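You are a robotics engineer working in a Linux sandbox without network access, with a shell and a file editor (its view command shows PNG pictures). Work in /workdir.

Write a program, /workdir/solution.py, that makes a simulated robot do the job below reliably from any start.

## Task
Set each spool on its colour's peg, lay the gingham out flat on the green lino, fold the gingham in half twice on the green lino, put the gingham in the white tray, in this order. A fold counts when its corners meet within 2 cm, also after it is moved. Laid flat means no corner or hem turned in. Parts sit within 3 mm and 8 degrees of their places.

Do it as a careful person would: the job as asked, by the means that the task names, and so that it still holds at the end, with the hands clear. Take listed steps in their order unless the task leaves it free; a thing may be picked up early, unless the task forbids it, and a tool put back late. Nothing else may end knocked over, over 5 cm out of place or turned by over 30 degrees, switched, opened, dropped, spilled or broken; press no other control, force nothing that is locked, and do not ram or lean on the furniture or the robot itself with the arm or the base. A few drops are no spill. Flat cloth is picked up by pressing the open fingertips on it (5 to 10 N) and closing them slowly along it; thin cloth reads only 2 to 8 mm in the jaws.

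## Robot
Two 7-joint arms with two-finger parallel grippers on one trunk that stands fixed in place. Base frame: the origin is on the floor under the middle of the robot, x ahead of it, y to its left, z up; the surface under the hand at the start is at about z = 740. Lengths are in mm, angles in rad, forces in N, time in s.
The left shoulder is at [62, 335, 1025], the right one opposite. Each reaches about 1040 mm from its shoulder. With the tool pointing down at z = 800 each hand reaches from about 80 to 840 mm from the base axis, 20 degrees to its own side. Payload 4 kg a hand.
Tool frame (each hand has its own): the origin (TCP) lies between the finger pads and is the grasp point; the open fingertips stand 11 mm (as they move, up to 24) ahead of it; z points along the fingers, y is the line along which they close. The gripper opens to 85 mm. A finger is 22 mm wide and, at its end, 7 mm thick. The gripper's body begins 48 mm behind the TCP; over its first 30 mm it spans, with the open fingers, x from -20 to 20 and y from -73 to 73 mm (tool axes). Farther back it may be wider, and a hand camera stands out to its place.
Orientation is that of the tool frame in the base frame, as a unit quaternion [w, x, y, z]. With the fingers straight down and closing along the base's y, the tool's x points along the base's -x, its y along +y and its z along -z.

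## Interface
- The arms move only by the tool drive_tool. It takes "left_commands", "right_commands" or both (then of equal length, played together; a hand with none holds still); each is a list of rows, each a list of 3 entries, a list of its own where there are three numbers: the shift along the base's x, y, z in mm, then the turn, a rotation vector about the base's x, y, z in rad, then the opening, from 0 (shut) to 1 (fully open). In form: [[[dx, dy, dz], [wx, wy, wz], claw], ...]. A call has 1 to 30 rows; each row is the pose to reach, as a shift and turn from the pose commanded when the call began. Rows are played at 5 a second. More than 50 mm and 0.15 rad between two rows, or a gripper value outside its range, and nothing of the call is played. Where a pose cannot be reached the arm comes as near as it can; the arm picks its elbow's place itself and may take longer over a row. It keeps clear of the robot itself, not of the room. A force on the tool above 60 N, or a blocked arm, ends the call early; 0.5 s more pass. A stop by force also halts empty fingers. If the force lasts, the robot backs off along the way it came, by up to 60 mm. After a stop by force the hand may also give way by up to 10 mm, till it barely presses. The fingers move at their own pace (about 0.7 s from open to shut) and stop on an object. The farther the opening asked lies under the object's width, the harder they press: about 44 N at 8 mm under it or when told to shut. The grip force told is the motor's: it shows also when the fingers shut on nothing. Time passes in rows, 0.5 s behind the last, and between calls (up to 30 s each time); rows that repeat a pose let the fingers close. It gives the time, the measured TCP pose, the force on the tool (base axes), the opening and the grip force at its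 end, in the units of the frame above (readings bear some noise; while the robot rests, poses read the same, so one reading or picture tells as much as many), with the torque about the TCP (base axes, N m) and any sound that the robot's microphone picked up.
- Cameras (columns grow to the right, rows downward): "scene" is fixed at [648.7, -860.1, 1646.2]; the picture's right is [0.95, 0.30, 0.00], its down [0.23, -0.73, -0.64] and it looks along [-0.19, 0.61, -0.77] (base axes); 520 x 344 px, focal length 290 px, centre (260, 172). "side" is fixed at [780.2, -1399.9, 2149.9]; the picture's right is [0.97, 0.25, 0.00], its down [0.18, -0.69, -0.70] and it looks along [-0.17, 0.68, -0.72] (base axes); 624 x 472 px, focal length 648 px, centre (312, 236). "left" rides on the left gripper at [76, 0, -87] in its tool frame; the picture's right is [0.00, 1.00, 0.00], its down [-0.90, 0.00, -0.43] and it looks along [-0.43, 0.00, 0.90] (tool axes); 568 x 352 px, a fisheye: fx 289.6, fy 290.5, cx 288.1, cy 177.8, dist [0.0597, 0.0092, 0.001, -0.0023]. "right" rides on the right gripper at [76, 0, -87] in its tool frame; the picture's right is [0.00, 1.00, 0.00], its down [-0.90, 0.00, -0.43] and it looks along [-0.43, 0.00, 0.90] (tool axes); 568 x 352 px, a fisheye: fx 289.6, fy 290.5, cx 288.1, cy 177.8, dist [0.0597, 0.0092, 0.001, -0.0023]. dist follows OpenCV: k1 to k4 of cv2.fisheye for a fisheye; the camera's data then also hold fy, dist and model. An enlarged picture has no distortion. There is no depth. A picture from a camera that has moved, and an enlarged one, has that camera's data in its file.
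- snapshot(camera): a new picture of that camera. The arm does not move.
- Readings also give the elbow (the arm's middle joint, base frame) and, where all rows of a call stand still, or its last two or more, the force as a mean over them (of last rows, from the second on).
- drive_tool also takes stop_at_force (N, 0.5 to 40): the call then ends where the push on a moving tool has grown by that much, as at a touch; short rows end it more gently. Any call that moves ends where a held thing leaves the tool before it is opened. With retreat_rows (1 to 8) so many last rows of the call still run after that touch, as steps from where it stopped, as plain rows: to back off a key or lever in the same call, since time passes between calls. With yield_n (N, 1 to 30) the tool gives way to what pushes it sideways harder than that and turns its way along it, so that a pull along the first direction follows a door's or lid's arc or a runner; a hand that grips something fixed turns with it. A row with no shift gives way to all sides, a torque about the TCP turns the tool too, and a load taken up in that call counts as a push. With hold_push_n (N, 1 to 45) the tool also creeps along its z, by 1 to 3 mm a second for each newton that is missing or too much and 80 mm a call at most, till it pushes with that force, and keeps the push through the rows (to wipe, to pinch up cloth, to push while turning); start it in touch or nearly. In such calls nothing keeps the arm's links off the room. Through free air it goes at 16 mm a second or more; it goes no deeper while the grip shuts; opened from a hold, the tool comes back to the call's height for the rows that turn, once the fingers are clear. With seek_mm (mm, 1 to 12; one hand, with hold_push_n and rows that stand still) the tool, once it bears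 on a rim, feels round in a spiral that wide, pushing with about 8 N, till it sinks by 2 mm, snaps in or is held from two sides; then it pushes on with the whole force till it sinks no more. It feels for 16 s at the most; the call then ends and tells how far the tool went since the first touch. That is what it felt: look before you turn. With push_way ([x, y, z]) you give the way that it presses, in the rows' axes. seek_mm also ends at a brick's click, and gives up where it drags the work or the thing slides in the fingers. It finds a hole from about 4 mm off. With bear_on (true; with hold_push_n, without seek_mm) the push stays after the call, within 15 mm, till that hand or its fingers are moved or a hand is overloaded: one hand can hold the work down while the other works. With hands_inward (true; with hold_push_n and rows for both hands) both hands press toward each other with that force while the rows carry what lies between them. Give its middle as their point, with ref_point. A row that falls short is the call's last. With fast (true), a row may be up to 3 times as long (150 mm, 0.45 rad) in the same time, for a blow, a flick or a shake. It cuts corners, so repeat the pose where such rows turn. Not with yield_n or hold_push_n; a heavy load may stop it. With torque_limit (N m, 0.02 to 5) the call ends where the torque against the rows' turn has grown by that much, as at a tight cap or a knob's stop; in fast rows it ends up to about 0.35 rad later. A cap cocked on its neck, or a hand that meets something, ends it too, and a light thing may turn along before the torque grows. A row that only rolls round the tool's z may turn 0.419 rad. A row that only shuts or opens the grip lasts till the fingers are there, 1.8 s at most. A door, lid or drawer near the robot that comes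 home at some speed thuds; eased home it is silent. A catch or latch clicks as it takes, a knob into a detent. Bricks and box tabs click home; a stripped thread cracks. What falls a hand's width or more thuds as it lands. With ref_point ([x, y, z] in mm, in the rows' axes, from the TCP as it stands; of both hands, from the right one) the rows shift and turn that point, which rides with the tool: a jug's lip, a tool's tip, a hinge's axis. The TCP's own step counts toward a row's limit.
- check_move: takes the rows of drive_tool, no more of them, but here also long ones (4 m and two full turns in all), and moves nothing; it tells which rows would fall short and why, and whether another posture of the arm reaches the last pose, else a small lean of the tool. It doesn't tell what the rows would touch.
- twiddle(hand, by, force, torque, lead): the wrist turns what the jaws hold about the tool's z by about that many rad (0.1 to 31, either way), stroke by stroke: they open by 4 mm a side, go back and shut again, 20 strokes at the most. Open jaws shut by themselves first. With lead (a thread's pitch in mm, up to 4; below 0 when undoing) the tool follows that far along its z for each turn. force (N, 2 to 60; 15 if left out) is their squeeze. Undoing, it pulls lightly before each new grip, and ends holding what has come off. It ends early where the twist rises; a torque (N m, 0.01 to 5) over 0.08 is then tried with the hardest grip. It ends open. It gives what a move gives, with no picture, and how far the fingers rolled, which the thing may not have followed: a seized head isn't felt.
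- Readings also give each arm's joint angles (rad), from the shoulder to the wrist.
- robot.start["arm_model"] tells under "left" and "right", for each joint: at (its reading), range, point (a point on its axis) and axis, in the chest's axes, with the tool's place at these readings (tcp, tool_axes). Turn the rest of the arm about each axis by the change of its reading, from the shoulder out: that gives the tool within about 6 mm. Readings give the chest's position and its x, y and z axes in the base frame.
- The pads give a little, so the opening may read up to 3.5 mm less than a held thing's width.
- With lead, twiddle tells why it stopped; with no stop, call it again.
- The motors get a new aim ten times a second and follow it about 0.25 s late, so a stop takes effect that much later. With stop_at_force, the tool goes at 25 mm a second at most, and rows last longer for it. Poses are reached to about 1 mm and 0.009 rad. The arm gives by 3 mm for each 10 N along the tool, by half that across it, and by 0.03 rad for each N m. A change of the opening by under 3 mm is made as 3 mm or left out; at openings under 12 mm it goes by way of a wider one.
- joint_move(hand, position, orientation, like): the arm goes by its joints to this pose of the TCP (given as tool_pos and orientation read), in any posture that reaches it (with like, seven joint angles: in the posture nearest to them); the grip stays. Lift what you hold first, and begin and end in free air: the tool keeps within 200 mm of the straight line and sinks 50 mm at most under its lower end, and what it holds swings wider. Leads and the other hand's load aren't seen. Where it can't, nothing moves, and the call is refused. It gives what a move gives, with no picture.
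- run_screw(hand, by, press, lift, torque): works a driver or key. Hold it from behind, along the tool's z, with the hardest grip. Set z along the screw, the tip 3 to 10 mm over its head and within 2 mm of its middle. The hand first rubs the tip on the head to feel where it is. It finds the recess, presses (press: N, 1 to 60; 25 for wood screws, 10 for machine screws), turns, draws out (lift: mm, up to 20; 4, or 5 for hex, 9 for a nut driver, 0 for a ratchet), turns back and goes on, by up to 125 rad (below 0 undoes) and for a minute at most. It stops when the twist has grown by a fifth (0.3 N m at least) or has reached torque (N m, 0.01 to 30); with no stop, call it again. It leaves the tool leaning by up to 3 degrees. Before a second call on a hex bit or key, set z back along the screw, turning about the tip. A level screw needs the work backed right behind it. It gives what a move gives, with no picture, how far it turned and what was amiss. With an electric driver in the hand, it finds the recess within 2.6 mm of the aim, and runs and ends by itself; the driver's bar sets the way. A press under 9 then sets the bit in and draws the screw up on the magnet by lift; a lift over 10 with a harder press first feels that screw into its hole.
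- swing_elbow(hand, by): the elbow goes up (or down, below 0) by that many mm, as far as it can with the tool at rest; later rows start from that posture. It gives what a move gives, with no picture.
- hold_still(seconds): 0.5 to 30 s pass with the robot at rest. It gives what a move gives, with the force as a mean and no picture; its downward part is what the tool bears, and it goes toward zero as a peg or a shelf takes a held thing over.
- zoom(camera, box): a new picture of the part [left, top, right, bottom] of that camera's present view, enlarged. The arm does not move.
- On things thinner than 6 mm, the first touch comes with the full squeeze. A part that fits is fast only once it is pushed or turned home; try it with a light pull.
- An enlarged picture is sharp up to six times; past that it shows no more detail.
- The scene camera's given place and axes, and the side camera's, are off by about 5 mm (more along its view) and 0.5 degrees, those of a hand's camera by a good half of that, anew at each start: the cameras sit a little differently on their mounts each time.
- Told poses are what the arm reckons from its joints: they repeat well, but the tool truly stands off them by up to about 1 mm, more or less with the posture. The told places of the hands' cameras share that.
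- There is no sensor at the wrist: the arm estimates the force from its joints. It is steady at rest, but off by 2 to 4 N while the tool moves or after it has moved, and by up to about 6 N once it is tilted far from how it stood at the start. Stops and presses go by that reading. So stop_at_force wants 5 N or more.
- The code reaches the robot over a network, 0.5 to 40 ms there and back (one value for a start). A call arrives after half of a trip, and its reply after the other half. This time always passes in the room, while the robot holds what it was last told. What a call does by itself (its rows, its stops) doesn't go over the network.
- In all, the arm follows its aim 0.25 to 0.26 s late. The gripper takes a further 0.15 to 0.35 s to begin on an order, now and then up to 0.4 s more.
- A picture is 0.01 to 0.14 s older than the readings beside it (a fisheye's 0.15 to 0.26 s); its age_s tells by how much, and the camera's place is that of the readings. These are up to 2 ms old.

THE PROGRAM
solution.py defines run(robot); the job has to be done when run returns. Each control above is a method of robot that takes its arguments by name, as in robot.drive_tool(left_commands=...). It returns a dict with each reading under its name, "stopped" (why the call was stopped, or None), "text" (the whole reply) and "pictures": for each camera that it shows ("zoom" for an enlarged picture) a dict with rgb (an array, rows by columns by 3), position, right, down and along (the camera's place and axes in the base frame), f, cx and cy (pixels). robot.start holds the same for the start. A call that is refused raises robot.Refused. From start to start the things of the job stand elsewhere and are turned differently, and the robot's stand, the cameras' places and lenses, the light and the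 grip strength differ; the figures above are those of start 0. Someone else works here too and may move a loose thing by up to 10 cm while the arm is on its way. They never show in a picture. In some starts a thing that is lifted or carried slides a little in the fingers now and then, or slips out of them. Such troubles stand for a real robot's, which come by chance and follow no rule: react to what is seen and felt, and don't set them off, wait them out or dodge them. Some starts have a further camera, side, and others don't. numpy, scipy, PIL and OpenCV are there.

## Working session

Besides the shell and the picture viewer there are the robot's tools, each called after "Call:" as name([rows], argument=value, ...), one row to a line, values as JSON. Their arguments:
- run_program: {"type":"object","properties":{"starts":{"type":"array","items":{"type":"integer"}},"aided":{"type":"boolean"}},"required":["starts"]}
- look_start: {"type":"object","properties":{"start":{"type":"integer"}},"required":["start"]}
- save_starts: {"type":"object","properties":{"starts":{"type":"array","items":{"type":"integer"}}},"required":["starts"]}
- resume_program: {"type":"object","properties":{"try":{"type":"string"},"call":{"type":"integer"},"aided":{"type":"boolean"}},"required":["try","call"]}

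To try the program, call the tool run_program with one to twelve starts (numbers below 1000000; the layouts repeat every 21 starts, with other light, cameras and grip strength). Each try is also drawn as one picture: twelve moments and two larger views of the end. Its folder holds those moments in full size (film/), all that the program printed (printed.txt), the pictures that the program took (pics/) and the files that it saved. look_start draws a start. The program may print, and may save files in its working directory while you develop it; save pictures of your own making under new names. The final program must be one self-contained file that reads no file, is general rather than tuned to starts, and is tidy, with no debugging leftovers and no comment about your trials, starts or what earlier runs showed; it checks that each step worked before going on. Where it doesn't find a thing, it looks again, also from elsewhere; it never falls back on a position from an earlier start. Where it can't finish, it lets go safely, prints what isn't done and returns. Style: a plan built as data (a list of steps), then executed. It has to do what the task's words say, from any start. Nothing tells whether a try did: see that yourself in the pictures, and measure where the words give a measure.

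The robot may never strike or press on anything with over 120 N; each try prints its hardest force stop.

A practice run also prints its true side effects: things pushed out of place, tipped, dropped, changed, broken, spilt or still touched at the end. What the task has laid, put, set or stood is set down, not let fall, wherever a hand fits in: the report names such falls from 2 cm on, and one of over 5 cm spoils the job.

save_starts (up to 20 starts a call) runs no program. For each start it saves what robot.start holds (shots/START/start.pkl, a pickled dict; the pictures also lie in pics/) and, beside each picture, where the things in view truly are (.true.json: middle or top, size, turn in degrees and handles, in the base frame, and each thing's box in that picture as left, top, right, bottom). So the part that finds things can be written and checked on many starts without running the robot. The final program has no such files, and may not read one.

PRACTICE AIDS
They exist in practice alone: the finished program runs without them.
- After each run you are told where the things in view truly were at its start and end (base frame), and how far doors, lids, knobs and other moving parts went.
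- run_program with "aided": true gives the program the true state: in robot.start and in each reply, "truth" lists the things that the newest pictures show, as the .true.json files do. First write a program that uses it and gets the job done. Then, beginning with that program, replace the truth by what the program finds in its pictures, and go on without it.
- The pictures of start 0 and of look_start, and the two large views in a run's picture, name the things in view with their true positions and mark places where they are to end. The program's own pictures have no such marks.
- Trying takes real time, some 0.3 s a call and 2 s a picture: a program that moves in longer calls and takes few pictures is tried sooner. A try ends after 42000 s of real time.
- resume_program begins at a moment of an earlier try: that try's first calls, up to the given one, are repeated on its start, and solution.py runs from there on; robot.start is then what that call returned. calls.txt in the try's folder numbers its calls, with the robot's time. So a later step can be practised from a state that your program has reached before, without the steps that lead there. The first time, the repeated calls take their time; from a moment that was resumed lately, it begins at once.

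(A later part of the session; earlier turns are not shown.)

```bash
cd /workdir && cat dev/fold.py dev/e31.py dev/x.py dev/z.py dev/log.py dev/clog.py dev/tail.py dev/mk.sh dev/res.sh
```

```text
# ---------------------------------------------------------------- folding

HALF_HANGS = 182.0


def leaning(hand, pose, way):
    """The pose, leaning that way about its fingertips as far as the arm needs."""
    for angle in np.arange(0, 0.7, 0.02):
        trial = pose.but(lean=angle * way).shifted(np.sin(angle) * at(-tip_ahead(pose.width) * way, 11))
        if in_reach(hand, trial, 20):
            return trial
    return pose


class Folder:
    """Folds the flat cloth: both hands lift it by its middle line and lay it down to one side."""

    def __init__(self, cloth):
        self.cloth, self.bench, self.arms = cloth, cloth.bench, cloth.arms

    def middle_line(self, sheet, turn, yaws, width):
        """Poses over the middles of two opposite edges, the left hand's lying that way, the fingers closing along them."""
        middles = (sheet.corners + np.roll(sheet.corners, -1, 0)) / 2
        ends = dict(zip(HANDS, np.roll(middles, -np.argmax(middles @ toward(turn)), 0)[::2]))
        line = unit(ends["left"] - ends["right"])
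        turn += wrap(heading(line) - turn)
        return {hand: leaning(hand, over_table(ends[hand] - FROM_HEM * side_of(hand) * line, turn + yaws[hand], width),
                              side_of(hand) * line) for hand in HANDS}

    def pinch_layers(self, poses):
        """Pushes all layers up into an arch, lifts the fingertips off the table and shuts them on the arch."""
        arms = self.arms
        self.bench.travel_both(poses)
        self.cloth.press(poses, PINCH_PUSH)
        arms.move({hand: [arms.pose(hand).but(width=46)] for hand in poses}, hold_push_n=PINCH_PUSH)
        raised = {hand: pose.but(p=at(pose.p, pose.p[2] + 32 - 7 - tip_ahead(pose.width))) for hand, pose in poses.items()}
        arms.move({hand: [pose.but(width=46)] * 2 for hand, pose in raised.items()})
        arms.move({hand: [pose.but(width=0)] for hand, pose in raised.items()})
        arms.move({hand: [arms.pose(hand).shifted(20 * UP)] for hand in poses})
        state("arch")

    def lay_over(self, yaws, end, turn, way, drag):
        """Lifts the cloth till both halves hang, turns the line of the hands and lays it down going that way."""
        arms, move = self.arms, self.cloth.move_abreast
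        left, right = (arms.pose(hand).p[:2] + 15 * arms.pose(hand).axes[:2, 2] for hand in HANDS)
        middle, gap, line, start = (left + right) / 2, norm(left - right) + 2, turn + wrap(heading(left - right) - turn), end - drag * way

        def stage(xy, height, angle):
            return self.cloth.abreast(xy, height, gap, {hand: angle + yaws[hand] for hand in HANDS}, angle)

        top = HALF_HANGS + 40
        move([stage(middle, height, line) for height in (120, top)], step=30)
        move([stage(middle + t * (start - middle), top, line + t * (turn - line)) for t in np.linspace(0, 1, 7)[1:]], step=35)
        arms.rest(1.0)
        state("hang")
        move([stage(end - back * way, height, turn) for back, height in
              ((drag, HALF_HANGS + 6), (min(drag - 125, 200), HALF_HANGS - 27), (30, 50), (0, 30))], step=25)
        arms.grip({hand: 34 for hand in HANDS})
        arms.move({hand: [arms.pose(hand).shifted(at(10 * way, rise)) for rise in (25, 60)] for hand in HANDS}, step=20)
        state("free")

    def tow(self, sheet, tray, way):
        """Takes the folded cloth by its far edge and tows it over the rim into the tray."""
        hand, arms = "right", self.arms
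        middles = (sheet.corners + np.roll(sheet.corners, -1, 0)) / 2
        edge, rear = np.roll(middles, -np.argmax(middles[:, 0]), 0)[::2]
        facing = heading(edge - rear)
        self.bench.park("left")
        self.cloth.pinch({hand: over_table(edge - 4 * toward(facing), facing + 1.5 * np.pi).shifted(6 * UP)})
        xy, goal, path = arms.pose(hand).p[:2], tray + 86 * way, []
        while (left := (goal - xy) @ way) > 1:
            steer = np.clip(wrap(heading(goal - max(left - 110, 0) * way - xy) - facing), -0.78, 0.78)
            step = min(20.0, left)
            xy, facing = xy + step * toward(facing + steer), facing + step * np.sin(steer) / 130
            height = min(np.interp(left - step, [0, 25, 70], [34, 50, 74]), 58 + 8 * len(path))
            path.append(Pose(at(xy, TABLE + height), facing + 1.5 * np.pi, width=0))
        self.bench.go(hand, *path)
        state("towed")
        arms.grip({hand: 34})
        arms.go(hand, *[arms.pose(hand).shifted(at(8 * way, rise)) for rise in (25, 70)], step=20)
        state("in tray")
def run(robot):
    B,C,A=start(robot); A.rest(); F=Folder(C); Y={'left':np.pi,'right':np.pi}
    s=sheet_at(B,C.place); PICS.pop()
    C.pinch(F.middle_line(s,0,Y,{60:44,61:62}[RUN])); peek(B)
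    F.lay_over(Y,np.array([520,50.]),0.0,np.array([0,1.]),290)
    s=sheet_at(B,(520,-20)); Y={'left':np.pi,'right':0}
    C.pinch(F.middle_line(s,np.pi/2,Y,77)); peek(B)
    F.lay_over(Y,np.array([505,60.]),np.pi/2,np.array([1.,0]),305)
    s=sheet_at(B,(440,60)); dump(4); A.rest(); print('towing from',stamp())
    tray=np.array([476,-430.]); F.tow(s,tray,toward(np.radians(-73)))
    top(Map([B.look('right',tray,400,box=WIDE)],TABLE+8,tray,190)); print(miss()); dump(4)
import os
def TC(): return np.array(TRUTH['gingham']['own_corners'],float)
KNOWN={'8':([-.2,1.4,-3.8],[.8,3.2,.1],[510.,-47]),'18':([1.5,-2.5,0],[-.8,1.4,1.7],[510.,-93])}
RUN=int(os.getcwd().split('/')[-1][:3])
def start(robot):
    B=begin(robot,2000); l,r,p=KNOWN[os.getcwd().split('start')[-1].split('_')[0]]; B.offsets={'left':np.array(l),'right':np.array(r)}
    C=Cloth(B); C.place=np.array(p); C.far_end=780; return B,C,B.arms
PICS=[]
def peek(B,hands=HANDS,box=(204,130,372,298)):
    for h in hands:
        PICS.append(cv2.resize(B.robot.zoom(camera=h,box=list(box))['pictures']['zoom']['rgb'][:,:,::-1],(330,330),interpolation=cv2.INTER_AREA))
def wide(B,xy,half=230,cam='side'):
    s=B.robot.start['pictures'].get(cam) or SIDECAM
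    d=np.array(xy,float)-s['position']; u=np.array([d@s['right'],d@s['down']])/(d@s['along'])*s['f']+[s['cx'],s['cy']]; r=half*s['f']/(d@s['along'])
    PICS.append(cv2.resize(B.robot.zoom(camera=cam,box=[int(v) for v in (*(u-r),*(u+r))])['pictures']['zoom']['rgb'][:,:,::-1],(330,330),interpolation=cv2.INTER_AREA))
def top(view): PICS.append(cv2.resize(np.ascontiguousarray(view.rgb[::-1,:,::-1].clip(0,255).astype(np.uint8)),(330,330),interpolation=cv2.INTER_AREA))
def dump(cols=5):
    P=PICS+[np.zeros_like(PICS[0])]*(-len(PICS)%cols)
    cv2.imwrite('peek.jpg',np.vstack([np.hstack(P[i:i+cols]) for i in range(0,len(P),cols)]))
def miss():
    T=TC(); D=np.linalg.norm(T[:,None]-T[None],axis=-1); return np.round(np.sort(D[np.triu_indices(4,1)])).astype(int).tolist()
def sheet_at(B,xy,half=230):
    pics=B.look_with_both([np.array(xy)+[0,115*side_of(h)] for h in HANDS],470); view=Map(pics,TABLE+3,xy,half); top(view); o=view.outlines(view.gingham())[0]; s=Sheet(o)
    print(stamp(),'sheet',s.corners.round().tolist(),s.sides,round(s.flaw,1),'miss',miss(),gtruth()); return s
import pickle
def sidecam(B,xyz,half=200):
    s=pickle.load(open('/workdir/shots/8/start.pkl','rb'))['pictures']['side'] if 0 else SIDE8
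    d=np.array(xyz,float)-s['position']; u=np.array([d@s['right'],d@s['down']])/(d@s['along'])*s['f']+[s['cx'],s['cy']]; r=half*s['f']/(d@s['along'])
    PICS.append(cv2.resize(B.robot.zoom(camera='side',box=[int(v) for v in (*(u-r),*(u+r))])['pictures']['zoom']['rgb'][:,:,::-1],(330,330),interpolation=cv2.INTER_AREA))
SIDE8= {'position': [581.3, 1341.9, 2034.1], 'right': [-0.9971, 0.0757, 0.0], 'down': [0.0497, 0.6545, -0.7544], 'along': [-0.0571, -0.7523, -0.6564], 'f': 648.4, 'cx': 312.0, 'cy': 236.0} # ['scene', 'right', 'left', 'side']

import time, pickle
np.set_printoptions(precision=1,suppress=True,linewidth=170)
TRUTH={}; LIMIT=[1e9]
class Spy:
    def __init__(self,robot): self.r=robot; self.start=robot.start; self.Refused=robot.Refused; self.n=0; self.keep(robot.start)
    def keep(self,r):
        for t in r.get('truth') or []: TRUTH[t['name']]=t
        if 'clock' in r: TRUTH['clock']=r['clock']
        return r
    def __getattr__(self,k):
        f=getattr(self.r,k)
        def g(**kw):
            if TRUTH.get('clock',0)>LIMIT[0]: raise SystemExit
            self.n+=1; TRUTH['call']=self.n; return self.keep(f(**kw))
        return g
def stamp(): return f"[{TRUTH.get('call',0)} t{TRUTH.get('clock',0):.0f}]"
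def note(S,spool,grasp,room):
    T=[(norm(np.array(t['centre'][:2])-spool.xy),n,t) for n,t in TRUTH.items() if 'spool' in n]
    tr=''
    if T: _,n,t=min(T); tr=f"{n[:5]} T{t['tilt']} z{t['centre'][2]} err{spool.xy-t['centre'][:2]}"
    print(stamp(),'spool',spool.xy,None if spool.axis is None else round(np.degrees(heading(spool.axis))),tr,grasp.use,'yaw',round(grasp.pose.yaw,2),'lean',grasp.lean,'w',grasp.width,'room',round(room,1))
_move=Arms.move
def _m(self,paths,**kw):
    ok=_move(self,paths,**kw)
    if not ok and not ('stop_at_force' in kw and self.last['stopped'] and 'as much as' in self.last['stopped']):
        print(stamp(),'  NOT OK',{h:(np.round(p[-1].p),round(p[-1].yaw,2),np.round(p[-1].lean,2),np.round(self.pose(h).p),round(self.pose(h).yaw,2),self.last[h+'_joint angles']) for h,p in paths.items()},str(self.last['stopped'])[:160],[l[:200] for l in self.last['text'].split('\n') if not l.startswith(('left_','right_','chest','clock')) and 'joints allow' not in l][:2])
    return ok
Arms.move=_m

def gtruth():
    g=TRUTH.get('gingham')
    return (np.round(g['own_corners']).astype(int).tolist(),g['lies_open']) if g else None
SHOWN=[0]; CUR={}
def show(view,outline,corners,tag=''):
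    im=np.ascontiguousarray(view.rgb[:,:,::-1].clip(0,255).astype(np.uint8)); px=lambda p:tuple(np.round((np.array(p[:2])-view.origin)/view.grain).astype(int).tolist())
    cv2.polylines(im,[np.round((outline-view.origin)/view.grain).astype(np.int32)],True,(255,0,0),1)
    g=gtruth()
    for t in g[0] if g else []: cv2.circle(im,px(t),6,(255,0,255),2)
    im=np.ascontiguousarray(im[::-1])
    for c in corners:
        if c.quality>0.04:
            x,y=px(c.xy-24*unit(c.hems[0].along+c.hems[1].along)); cv2.putText(im,'%d'%(100*c.quality),(x-12,len(im)-y+6),0,0.75,(0,255,255),2)
    SHOWN[0]+=1; big=len(im)>280
    cv2.imwrite(f"{'v' if big else 'c'}{TRUTH.get('call',0):03d}.jpg",im)
    print(stamp(),'see' if big else ' close',[(np.round(c.xy).astype(int).tolist(),round(float(c.quality),2))+((round(min(norm(c.xy-t[:2]) for t in g[0])),) if g else ()) for c in corners[:4 if big else 1] if c.quality>0.04],g[1] if g and big else '')
def state(tag):
    r=CUR['B'].arms.last; i=lambda v:np.round(v).astype(int).tolist()
    print(stamp(),tag,*[f"{h[0]}{i(r[h+'_tool_pos'])} w{r[h+'_gripper_width']}" for h in HANDS if CUR['B'].arms.asked[h]<30],*(gtruth() or ()))
FINE=[0]
def ENOUGH(): return FINE[0]>=0
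def begin(robot,limit):
    LIMIT[0]=limit; B=CUR['B']=Bench(Spy(robot)); return B

import builtins as _b, traceback as _tb
_log=open('log.txt','w')
def print(*a,**k):
    k.pop('flush',None); _b.print(*a,file=_log,flush=True,**k)
_run=run
def run(robot):
    try: _run(robot)
    except SystemExit: print('ABORT')
    except Exception: print(_tb.format_exc()); _b.print('EXC')
#!/bin/bash
cd /workdir; f=""; for n in "$@"; do f="$f dev/$n.py"; done
cat $f dev/tail.py > solution.py && python3 -m py_compile solution.py && date
#!/bin/bash
cd /workdir; date; for r in "$@"; do cut -c1-210 runs/${r}_start*/log.txt; done
python3 - "$@" <<'P'
import cv2,numpy as np,sys,glob
I=[cv2.imread(f) for r in sys.argv[1:] for f in glob.glob(f'runs/{r}_start*/peek.jpg')]; w=max(i.shape[1] for i in I)
cv2.imwrite('view/m.png',cv2.resize(np.vstack([np.pad(i,((0,0),(0,w-i.shape[1]),(0,0))) for i in I]),None,fx=.8,fy=.8,interpolation=cv2.INTER_AREA))
P
```

```bash
cd /workdir && cat dev/cloth.py dev/seecloth.py
```

```text
# ---------------------------------------------------------------- the cloth

PINCH_WIDTH, PINCH_PUSH = 40.0, 6.0
INWARD_DRAG, SMOOTH = 24.0, True
GOOD_CORNER = 0.3


def yaw_along(hand, way):
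    """The yaw at which the fingers close along this way, so that it points to the other hand at a yaw of pi."""
    return np.pi + wrap(heading(way) + side_of(hand) * np.pi / 2)


def over_table(xy, yaw, width=PINCH_WIDTH):
    return Pose(at(xy, TABLE + tip_ahead(width) + 7), yaw, width=width)


def hem_pose(hand, hem):
    """The pose just over the cloth in which the fingers close along the hem."""
    return over_table(hem.xy + FROM_HEM * hem.inward, yaw_along(hand, hem.along))


def can_pinch(hand, pose):
    return in_reach(hand, pose, 20) and abs(pose.yaw - mid_yaw(hand, pose.p)) < 2.6


def arms_apart(poses):
    """How far each hand is from the other arm, seen from above."""
    return min(np.linalg.norm(np.linspace(SHOULDER[hand], poses[hand].p, 40)[:, :2] - poses[other(hand)].p[:2], axis=1).min()
               for hand in HANDS)


class Cloth:
    """Spreads the gingham, folds it and puts it in the tray."""

    def __init__(self, bench):
        self.bench, self.arms, self.place = bench, bench.arms, None

    def choose_place(self):
        """Finds the middle of the widest strip of free lino."""
        view = self.bench.table
        bare = view.grown(view.grown(view.lino | view.grown(view.gingham(), 12), 12), -12)
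        ys, x = view.xy[:, 0, 1], 510.0
        blocked = ys[np.any(~bare & (abs(view.xy[..., 0] - x) < SIDE / 2), 1)]
        room = abs(ys[:, None] - blocked).min(1) - SIDE / 2
        best = np.argmax(np.minimum(room, 50) - 0.1 * abs(ys))
        self.place = np.array([x, ys[best]])
        self.far_end = min(view.xy[self.bench.lino, 0].max() - 45, 780)
        print("place", self.place, room[best], self.far_end)

    def read(self, pictures, middle, half=330):
        view = Map(pictures, TABLE + 2, middle, half)
        outlines = view.outlines(view.gingham())
        if not outlines or area(outlines[0]) < 50 ** 2:
            raise Trouble("the gingham is not in sight")
        corners = find_corners(view, outlines[0])
        show(view, outlines[0], corners)
        return outlines[0], corners

    def inspect(self):
        """The cloth's outline and corners, seen with both hands."""
        return self.read(self.bench.look_with_both([self.place + [0, 115 * side_of(h)] for h in HANDS], 470), self.place)

    def press(self, hands, push):
        self.arms.move({hand: [self.arms.pose(hand).shifted(-4 * UP)] * 4 for hand in hands}, hold_push_n=push)

    def pinch(self, poses, slack=0.0):
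        """Presses the open fingertips on the cloth, gathers some slack between the hands, shuts and lifts a little."""
        arms = self.arms
        self.bench.travel_both(poses)
        self.press(poses, PINCH_PUSH)
        if slack:
            arms.move({hand: [arms.pose(hand).shifted(slack * unit(poses[other(hand)].p - poses[hand].p))]
                       for hand in poses}, step=8, hold_push_n=PINCH_PUSH)
        arms.move({hand: [arms.pose(hand).but(width=0)] for hand in poses}, hold_push_n=PINCH_PUSH)
        arms.move({hand: [arms.pose(hand).shifted(25 * UP)] for hand in poses})
        state("pinched")
        self.check_hold(poses)

    def check_hold(self, hands):
        if any(self.arms.opening(hand) < 0.7 for hand in hands):
            raise Trouble("the cloth is not in the fingers")

    def take_hems(self, hems):
        """Looks at each hand's place on a hem from close by and pinches it."""
        self.bench.travel_both({hand: eye_pose(hand, hem.xy, 240, hem_pose(hand, hem).yaw) for hand, hem in hems.items()})
        poses = {}
        for hand, hem in hems.items():
            found = [h for c in self.read([self.bench.picture(hand)], hem.xy, 130)[1] for h in c.hems
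                     if norm(h.xy - hem.xy) < 25 and h.along @ hem.along > 0.7]
            if not found:
                raise Trouble("a corner is no longer where it was seen")
            poses[hand] = hem_pose(hand, min(found, key=lambda h: norm(h.xy - hem.xy)))
        self.pinch(poses, (PINCH_WIDTH / 2 + 2) * (len(poses) - 1))

    def release(self, hands):
        self.arms.grip({hand: PINCH_WIDTH for hand in hands})
        self.bench.move({hand: [self.arms.pose(hand).shifted(55 * UP)] for hand in hands}, step=20)
        state("released")

    def let_go(self):
        """Lowers whatever the hands still hold, opens them and lifts them clear."""
        for hand in HANDS:
            if self.arms.asked[hand] == 0:
                if self.arms.opening(hand) > 0.7:
                    now = self.arms.pose(hand)
                    self.arms.go(hand, reachable(hand, now.but(p=at(now.p, min(now.p[2], TABLE + 105)))), step=30)
                self.arms.grip({hand: 50})
        for hand in HANDS:
            now = self.arms.pose(hand)
            self.arms.go(hand, within_reach(hand, now.but(p=at(now.p, max(now.p[2], CLEAR_Z + 100)))))
        self.bench.go_home()

    def lane(self, hand):
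        return self.place + [-200, -130 * side_of(hand)], self.place + [165, 25 + 180 * side_of(hand)]

    def trail(self, hand):
        """Lifts the held cloth till it hangs free and lays it out behind the hand."""
        self.bench.park(other(hand))
        first, last = self.lane(hand)
        now, yaw = self.arms.pose(hand), yaw_along(hand, first - last)
        lift = [now.but(p=at(now.p, TABLE + 200)), Pose(at((now.p[:2] + self.place) / 2, TABLE + 450), now.yaw, width=0),
                Pose(at(first, TABLE + 470), yaw, width=0)]
        self.bench.go(hand, *[reachable(hand, pose) for pose in lift], step=35)
        self.arms.rest(1.0)
        lay = [Pose(at(first + t * (last - first), TABLE + z), yaw, width=0) for t, z in ((0.35, 300), (0.7, 130), (1, 60))]
        self.bench.go(hand, *[reachable(hand, pose) for pose in lay], step=28)
        state("trailed")
        self.check_hold([hand])

    def shake_out(self, outline):
        """Takes the heap by its top and draws it out, so that a corner trails behind."""
        middle = centroid(outline)
        hand = min(HANDS, key=lambda h: norm(middle - SHOULDER[h][:2]))
        self.bench.park(other(hand))
        for height in (50, 36):
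            pose = reachable(hand, Pose(at(middle, TABLE + height), mid_yaw(hand, middle), width=50))
            self.bench.travel(hand, pose)
            self.arms.grip({hand: 0})
            state("heap")
            if self.arms.opening(hand) > 1:
                break
        else:
            self.pinch({hand: reachable(hand, over_table(middle, mid_yaw(hand, middle)))})
        self.trail(hand)
        return hand

    def abreast(self, middle, z, gap, yaws=None, turn=np.pi / 2):
        """Poses of the shut hands that far apart on a level line."""
        poses = {hand: Pose(at(middle + side_of(hand) * gap / 2 * toward(turn), TABLE + z),
                            yaws[hand] if yaws else np.pi, width=0) for hand in HANDS}
        return {hand: reachable(hand, within_reach(hand, pose)) for hand, pose in poses.items()}

    def move_abreast(self, stages, **options):
        self.bench.move({hand: [stage[hand] for stage in stages] for hand in HANDS}, **options)

    def gap(self):
        return norm(self.arms.pose("left").p - self.arms.pose("right").p)

    def hang(self, goal, height, yaws=None):
        """Lifts the cloth by both hands and brings them side by side over the goal."""
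        now = {hand: self.arms.pose(hand) for hand in HANDS}
        line, middle = now["left"].p - now["right"].p, (now["left"].p + now["right"].p)[:2] / 2
        turn = wrap(np.pi / 2 - heading(line))
        self.move_abreast([self.abreast(middle + t * (goal - middle), z * height, norm(line[:2]) - 4,
                                        {h: now[h].yaw + t * ((yaws[h] if yaws else np.pi) - now[h].yaw) for h in HANDS},
                                        heading(line) + t * turn)
                           for t, z in ((0, 0.33), (0.2, 0.66), (0.5, 0.95), (0.75, 1), (1, 1))], step=35)

    def draw_taut(self, middle, height, most):
        """Draws the hands apart till the cloth between them is taut; tells how far apart they are then."""
        for _ in range(4):
            goal = self.abreast(middle, height, max(self.gap(), most))
            free = self.arms.move({hand: [goal[hand]] for hand in HANDS}, stop_at_force=7)
            pull = (self.arms.force("right") - self.arms.force("left"))[1] / 2
            print("  stretch", round(self.gap()), round(pull, 1))
            if free or pull > 2.5:
                break
        state("taut")
        self.check_hold(HANDS)
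        return self.gap() - (0 if free else 7)

    def spread(self, way, most):
        """Hangs the cloth between the hands and lays it down behind them, going that way along x."""
        end = self.place[0] + way * (SIDE / 2 - FROM_HEM - 8)
        start = np.clip(end - way * 470, 205, self.far_end)
        self.hang(np.array([start, self.place[1]]), 385)
        gap = self.draw_taut(np.array([start, self.place[1]]), 385, most)
        aside = max(gap - SIDE, 0) / 2
        self.move_abreast([self.abreast(np.array([x, self.place[1] + y]), z, gap) for x, y, z in
                           ((start, 0, 368), (start + way * 100, 0, 316), (end - way * 45, aside, 64), (end, aside, 59))],
                          step=25)
        state("laid")
        return gap

    def smooth_out(self, way, gap):
        """Lowers the held hem so that its ends fall outward, and strokes the two pleats flat."""
        arms = self.arms
        middle = self.place + [way * (SIDE / 2 - FROM_HEM), 0]
        self.move_abreast([self.abreast(middle, 29, gap - 2 * INWARD_DRAG)], step=12)
        state("lowered")
        if not SMOOTH:
            return self.release(HANDS)
        self.press(HANDS, 4)
        outward = INWARD_DRAG + PINCH_WIDTH / 2 - 2
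        arms.move({hand: [arms.pose(hand).but(width=PINCH_WIDTH).shifted([0, side_of(hand) * outward, 0])]
                   for hand in HANDS}, step=8, hold_push_n=4)
        self.bench.move({hand: [arms.pose(hand).shifted(55 * UP)] for hand in HANDS}, step=20)
        state("smoothed")

    def next_corner(self, holder, aim):
        """Takes, with the free hand, the best corner of the cloth that trails behind the holder."""
        free, held = other(holder), self.arms.pose(holder)
        yaw = yaw_along(free, held.p[:2] - aim)
        options = []
        for corner in self.read([self.bench.look(free, aim, 430, yaw + np.pi / 2, WIDE)], aim, 300)[1]:
            distance = norm(corner.xy - held.p[:2])
            for hem in corner.hems:
                pose = hem_pose(free, hem)
                if can_pinch(free, pose) and arms_apart({free: pose, holder: held}) > 165:
                    merit = min(corner.quality, 0.45) + 0.2 * (240 < distance < 345) * (corner.quality > 0.15)
                    options.append((merit + distance / 4000 + 0.02 * hem.along @ unit(held.p[:2] - hem.xy), corner, hem))
        if not options:
            raise Trouble("no second corner is free")
        _, corner, hem = max(options, key=lambda option: option[0])
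        print("  next", corner.xy, round(corner.quality, 2), round(norm(corner.xy - held.p[:2])))
        self.take_hems({free: hem})
        return corner

    def open_out(self, holder, by_corner):
        """Opens the trailing cloth out, taking corner after corner with the free hand till two of them share a hem."""
        aim = np.mean(self.lane(holder), 0) + [-50, -45 * side_of(holder)]
        for _ in range(5):
            self.next_corner(holder, aim)
            if by_corner:
                gap = self.spread(1, 440)
                if gap < 350:
                    break
                aim = self.place + [-40, 0]
            self.release([holder])
            holder = other(holder)
            if not by_corner:
                self.trail(holder)
                by_corner, aim = True, np.mean(self.lane(holder), 0) + [-50, -45 * side_of(holder)]
        self.release([hand for hand in HANDS if self.arms.asked[hand] == 0])

    def best_pair(self, outline, corners):
        """Places near the ends of one hem that the hands can take together; or None."""
        pairs, open_share = [], area(outline) / SIDE ** 2
        for left, right in itertools.permutations(corners, 2):
            line, hems = left.xy - right.xy, {"left": left.hem_toward(right.xy), "right": right.hem_toward(left.xy)}
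            poses = {hand: hem_pose(hand, hem) for hand, hem in hems.items()}
            shared = min(hems["right"].along @ unit(line), -hems["left"].along @ unit(line),
                         hems["left"].inward @ hems["right"].inward) > 0.85
            quality = min(left.quality, right.quality)
            if shared and 270 < norm(line) < SIDE + 20 and unit(line)[1] > 0.6 and (quality > 0.2 or open_share > 0.65) \
                    and all(can_pinch(hand, poses[hand]) for hand in HANDS):
                pairs.append((quality + min(norm(line), SIDE) / 100 + 0.3 * self.last_way * hems["left"].inward[0], hems))
        return max(pairs, key=lambda pair: pair[0])[1] if pairs else None

    def lay_flat(self):
        self.bench.survey()
        self.choose_place()
        self.last_way = 1
        outline, corners = self.read(self.bench.overview, (540, -85), np.array([400, 640]))
        for _ in range(14):
            sheet = Sheet(outline)
            print("  sheet", sheet.sides, round(sheet.flaw, 1), round(sheet.area / SIDE ** 2, 3), sheet.is_flat())
            if sheet.is_flat() and ENOUGH():
                return sheet
            pair = self.best_pair(outline, corners)
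            singles = [(hand, hem) for c in corners if c.quality > GOOD_CORNER for hem in c.hems
                       for hand in sorted(HANDS, key=lambda h: -side_of(h) * (c.xy - self.place)[1])
                       if can_pinch(hand, hem_pose(hand, hem))]
            try:
                if pair:
                    self.last_way = way = -np.sign(pair["left"].inward[0])
                    self.take_hems(pair)
                    self.smooth_out(way, self.spread(way, self.gap() + 25))
                elif singles:
                    hand, hem = singles[0]
                    self.bench.park(other(hand))
                    self.take_hems({hand: hem})
                    self.trail(hand)
                    self.open_out(hand, True)
                    self.last_way = 1
                else:
                    self.open_out(self.shake_out(outline), False)
                    self.last_way = 1
            except Trouble as trouble:
                print(f"gingham: {trouble}; looking again")
                self.let_go()
            outline, corners = self.inspect()
        raise Trouble("the gingham does not lie flat")


# ---------------------------------------------------------------- finding the cloth

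SIDE, CHECK = 360.0, 20.5
FROM_SIDE, FROM_HEM = 45.0, 10.0


class Hem:
    """A place at the cloth's edge, the way the edge runs there and the way into the cloth."""

    def __init__(self, xy, along, inward):
        self.xy, self.along, self.inward = xy, along, inward


class Corner:
    """A tip of an outline, the edges a little way from it, and how much it looks like a flat true corner (0 to 1)."""

    def __init__(self, xy, hems, quality):
        self.xy, self.hems, self.quality = xy, hems, quality

    def hem_toward(self, xy):
        return max(self.hems, key=lambda hem: hem.along @ (xy - self.xy))


def evenly(outline):
    """The outline as smooth points a millimetre apart, counterclockwise."""
    closed = np.vstack([outline, outline[:1]])
    closed[:-1] = np.mean([np.roll(outline, k, 0) for k in range(-2, 3)], 0)
    closed[-1] = closed[0]
    run = np.concatenate([[0], np.cumsum(np.linalg.norm(np.diff(closed, axis=0), axis=1))])
    points = np.column_stack([np.interp(np.arange(0, run[-1]), run, closed[:, i]) for i in (0, 1)])
    return points if cv2.contourArea(points.astype(np.float32), oriented=True) > 0 else points[::-1]


def fit_edge(points):
    """The middle of the points, the way they run and how far they stray from that line."""
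    middle = points.mean(0)
    _, spread, axes = np.linalg.svd(points - middle, full_matrices=False)
    return middle, axes[0] * np.sign(axes[0] @ (points[-1] - points[0])), spread[1] / np.sqrt(len(points))


def crossing(a, e, b, f):
    """Where the line through a along e meets the line through b along f."""
    return a + e * np.linalg.lstsq(np.column_stack([e, -f]), b - a, rcond=None)[0][0]


def checks_along(view, xy, edges):
    """The share of the pattern at a corner that is made up of stripes along its two edges."""
    places = lattice(*[np.arange(3, 3 + 2 * CHECK)] * 2)
    tint = view.at(np.log(view.rgb[..., 0] / view.rgb[..., 2]), xy + places @ np.array(edges))
    tint -= tint.mean()
    powers = [max(abs(np.mean(tint * np.exp(2j * np.pi * places[:, i] / (CHECK * k)))) ** 2 for k in (0.94, 1, 1.06))
              for i in (0, 1)]
    return 4 * np.sqrt(powers[0] * powers[1]) / max(tint.var(), 1e-4)


def find_corners(view, outline):
    """The outline's tips, those most like a true corner first."""
    points = evenly(outline)
    ahead, behind = (np.roll(points, k, 0) - points for k in (-22, 22))
    angle = np.arctan2(ahead[:, 0] * behind[:, 1] - ahead[:, 1] * behind[:, 0], np.sum(ahead * behind, 1)) % (2 * np.pi)
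    sharpest = np.min([np.roll(angle, k) for k in range(-22, 23)], 0)
    corners = []
    for i in np.flatnonzero((angle <= sharpest) & (angle < 2.4)):
        def edges(first, last):
            return [fit_edge(points[(i + s * np.arange(first, last)) % len(points)]) for s in (1, -1)]

        (a, e, stray_e), (b, f, stray_f) = edges(7, 44)
        meet = crossing(a, e, b, f)
        blunt = np.linalg.norm(points - meet, axis=1).min()
        xy = meet if blunt < 7 else points[i]
        shape = np.exp(-(e @ f / 0.45) ** 2 - (max(stray_e, stray_f) / 2.5) ** 2 - (max(blunt - 2.5, 0) / 5) ** 2)
        beside = lattice([-9], np.arange(-9, 30, 3))
        free = view.at(view.seen & (view.warmth < 0.11), xy + np.vstack([beside, beside[:, ::-1]]) @ np.array([e, f]))
        hems = [Hem(middle + way * (FROM_SIDE - (middle - xy) @ way), way, s * across(way))
                for s, (middle, way, _) in zip((1, -1), edges(20, 75))]
        corners.append(Corner(xy, hems, shape * free.mean() ** 2 * checks_along(view, xy, (e, f))))
    return sorted(corners, key=lambda corner: -corner.quality)


class Sheet:
    """The four-sided figure that fits an outline, and how far the outline falls short of it."""

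    def __init__(self, outline):
        points = evenly(outline)
        corners = cv2.boxPoints(cv2.minAreaRect(points.astype(np.float32))).astype(float)
        corners = np.array(sorted(corners, key=lambda corner: heading(corner - points.mean(0))))
        for band in (40, 15, 8):
            lines = []
            for a, b in zip(corners, np.roll(corners, -1, 0)):
                along, inside = (points - a) @ (b - a) / norm(b - a) ** 2, (points - a) @ across(unit(b - a))
                near = (abs(along - 0.5) < 0.42) & (abs(inside) < band)
                lines.append(fit_edge(points[near])[:2] if near.sum() > 30 else (a, unit(b - a)))
            corners = np.array([crossing(*lines[i - 1], *lines[i]) for i in range(4)])
        self.corners, self.middle, self.area = corners, corners.mean(0), area(outline)
        self.sides = np.linalg.norm(np.roll(corners, -1, 0) - corners, axis=1)
        rims = [np.linspace(corners[i - 1], corners[i], 80) for i in range(4)]
        self.flaw = -min(cv2.pointPolygonTest(points.astype(np.float32), tuple(p), True) for p in np.vstack(rims))

    def is_flat(self):
        return self.sides.min() > SIDE - 11 and self.flaw < 8
```

```bash
cd /workdir && dev/res.sh 060 061 | grep -v "NOT OK"; cat runs/060_start8/printed.txt | tail -30
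```

```text
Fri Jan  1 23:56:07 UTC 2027
[6 t247] sheet [[328.0, -220.0], [706.0, -226.0], [700.0, 128.0], [329.0, 131.0]] [378.3 354.3 371.  350.8] 5.2 miss [354, 356, 366, 369, 507, 515] ([[333, 134, 741], [330, -222, 743], [699, -229, 741], [699, 1
[10 t260] pinched l[692, -50, 785] w2.4 r[339, -44, 789] w2.4 [[332, 114, 741], [327, -204, 743], [703, -210, 741], [706, 104, 746]] 0.9
[15 t265] hang l[696, -242, 962] w2.4 r[342, -241, 963] w2.4 [[339, -235, 775], [343, -240, 776], [716, -265, 788], [705, -235, 784]] 0.07
[18 t272] free [[334, -109, 741], [336, -113, 744], [712, -110, 742], [708, -106, 741]] 0.5
[23 t278] sheet [[334.0, -115.0], [716.0, -110.0], [710.0, 67.0], [331.0, 61.0]] [382.8 177.3 379.2 176. ] 4.3 miss [5, 6, 372, 374, 376, 378] ([[334, -109, 741], [336, -113, 744], [712, -110, 742], [708, -106,
[27 t293] pinched l[521, 53, 786] w3.6 r[525, -101, 789] w4.0 [[365, -101, 741], [370, -105, 745], [668, -112, 742], [667, -107, 741]] 0.4
[32 t300] hang l[201, 138, 963] w3.6 r[202, -18, 962] w4.0 [[197, -3, 763], [197, -16, 778], [227, -32, 793], [196, -23, 790]] 0.06
[35 t308] free [[332, -3, 741], [344, -14, 746], [366, -36, 741], [359, -26, 748]] 0.27
[40 t316] sheet [[331.0, -32.0], [542.0, -27.0], [538.0, 151.0], [351.0, 164.0]] [210.9 178.1 187.5 197.7] 24.5 miss [14, 17, 19, 32, 36, 47] ([[332, -3, 741], [344, -14, 746], [366, -36, 741], [359, -26, 748]]
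towing from [41 t317]
[46 t328] pinched r[535, 62, 789] w2.0 [[351, -9, 741], [366, -19, 746], [384, -39, 741], [378, -30, 748]] 0.26
[48 t335] towed r[502, -512, 775] w2.0 [[439, -317, 745], [431, -335, 752], [405, -342, 745], [413, -340, 753]] 0.26
[50 t338] in tray [[439, -317, 745], [431, -334, 752], [405, -342, 745], [413, -340, 753]] 0.27
[11, 19, 20, 28, 36, 42]
[6 t247] sheet [[328.0, -220.0], [706.0, -226.0], [700.0, 128.0], [329.0, 130.0]] [378.3 354.3 371.  350.8] 5.2 miss [354, 356, 366, 369, 507, 515] ([[333, 134, 741], [330, -222, 743], [699, -229, 741], [699, 1
[10 t261] pinched l[692, -50, 783] w4.0 r[338, -44, 789] w2.4 [[330, 100, 741], [326, -188, 743], [703, -196, 741], [704, 91, 746]] 0.82
[15 t266] hang l[698, -242, 961] w4.0 r[342, -241, 962] w2.4 [[339, -232, 789], [340, -236, 790], [715, -258, 796], [705, -230, 798]] 0.07
[18 t273] free [[333, -94, 741], [334, -98, 744], [710, -96, 741], [694, -78, 741]] 0.49
[23 t279] sheet [[332.0, -99.0], [714.0, -97.0], [709.0, 68.0], [328.0, 79.0]] [381.9 165.2 380.7 177.9] 4.4 miss [5, 24, 361, 361, 376, 377] ([[333, -94, 741], [334, -98, 744], [710, -96, 741], [694, -78, 741]
[27 t291] pinched l[518, 63, 786] w3.6 r[522, -88, 789] w4.4 [[367, -99, 741], [369, -102, 744], [666, -109, 742], [656, -86, 741]] 0.4
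[32 t298] hang l[201, 137, 962] w3.6 r[201, -16, 962] w4.4 [[194, -23, 777], [192, -25, 783], [231, -39, 795], [199, -14, 797]] 0.06
[35 t305] free [[351, -30, 741], [353, -32, 746], [375, -50, 741], [377, -21, 744]] 0.26
[40 t314] sheet [[355.0, -49.0], [539.0, -29.0], [534.0, 153.0], [337.0, 139.0]] [185.8 182.8 196.9 189.4] 18.3 miss [6, 26, 28, 29, 29, 31] ([[351, -30, 741], [353, -32, 746], [375, -50, 741], [377, -21, 744]]
towing from [41 t315]
[46 t326] pinched r[532, 61, 786] w4.0 [[361, -27, 741], [364, -29, 748], [385, -48, 741], [388, -19, 744]] 0.25
[48 t333] towed r[501, -512, 774] w4.0 [[431, -332, 757], [431, -333, 760], [407, -347, 745], [436, -350, 753]] 0.26
[50 t336] in tray [[431, -332, 757], [431, -333, 760], [407, -347, 745], [435, -350, 753]] 0.27
[3, 19, 19, 29, 31, 32]
```

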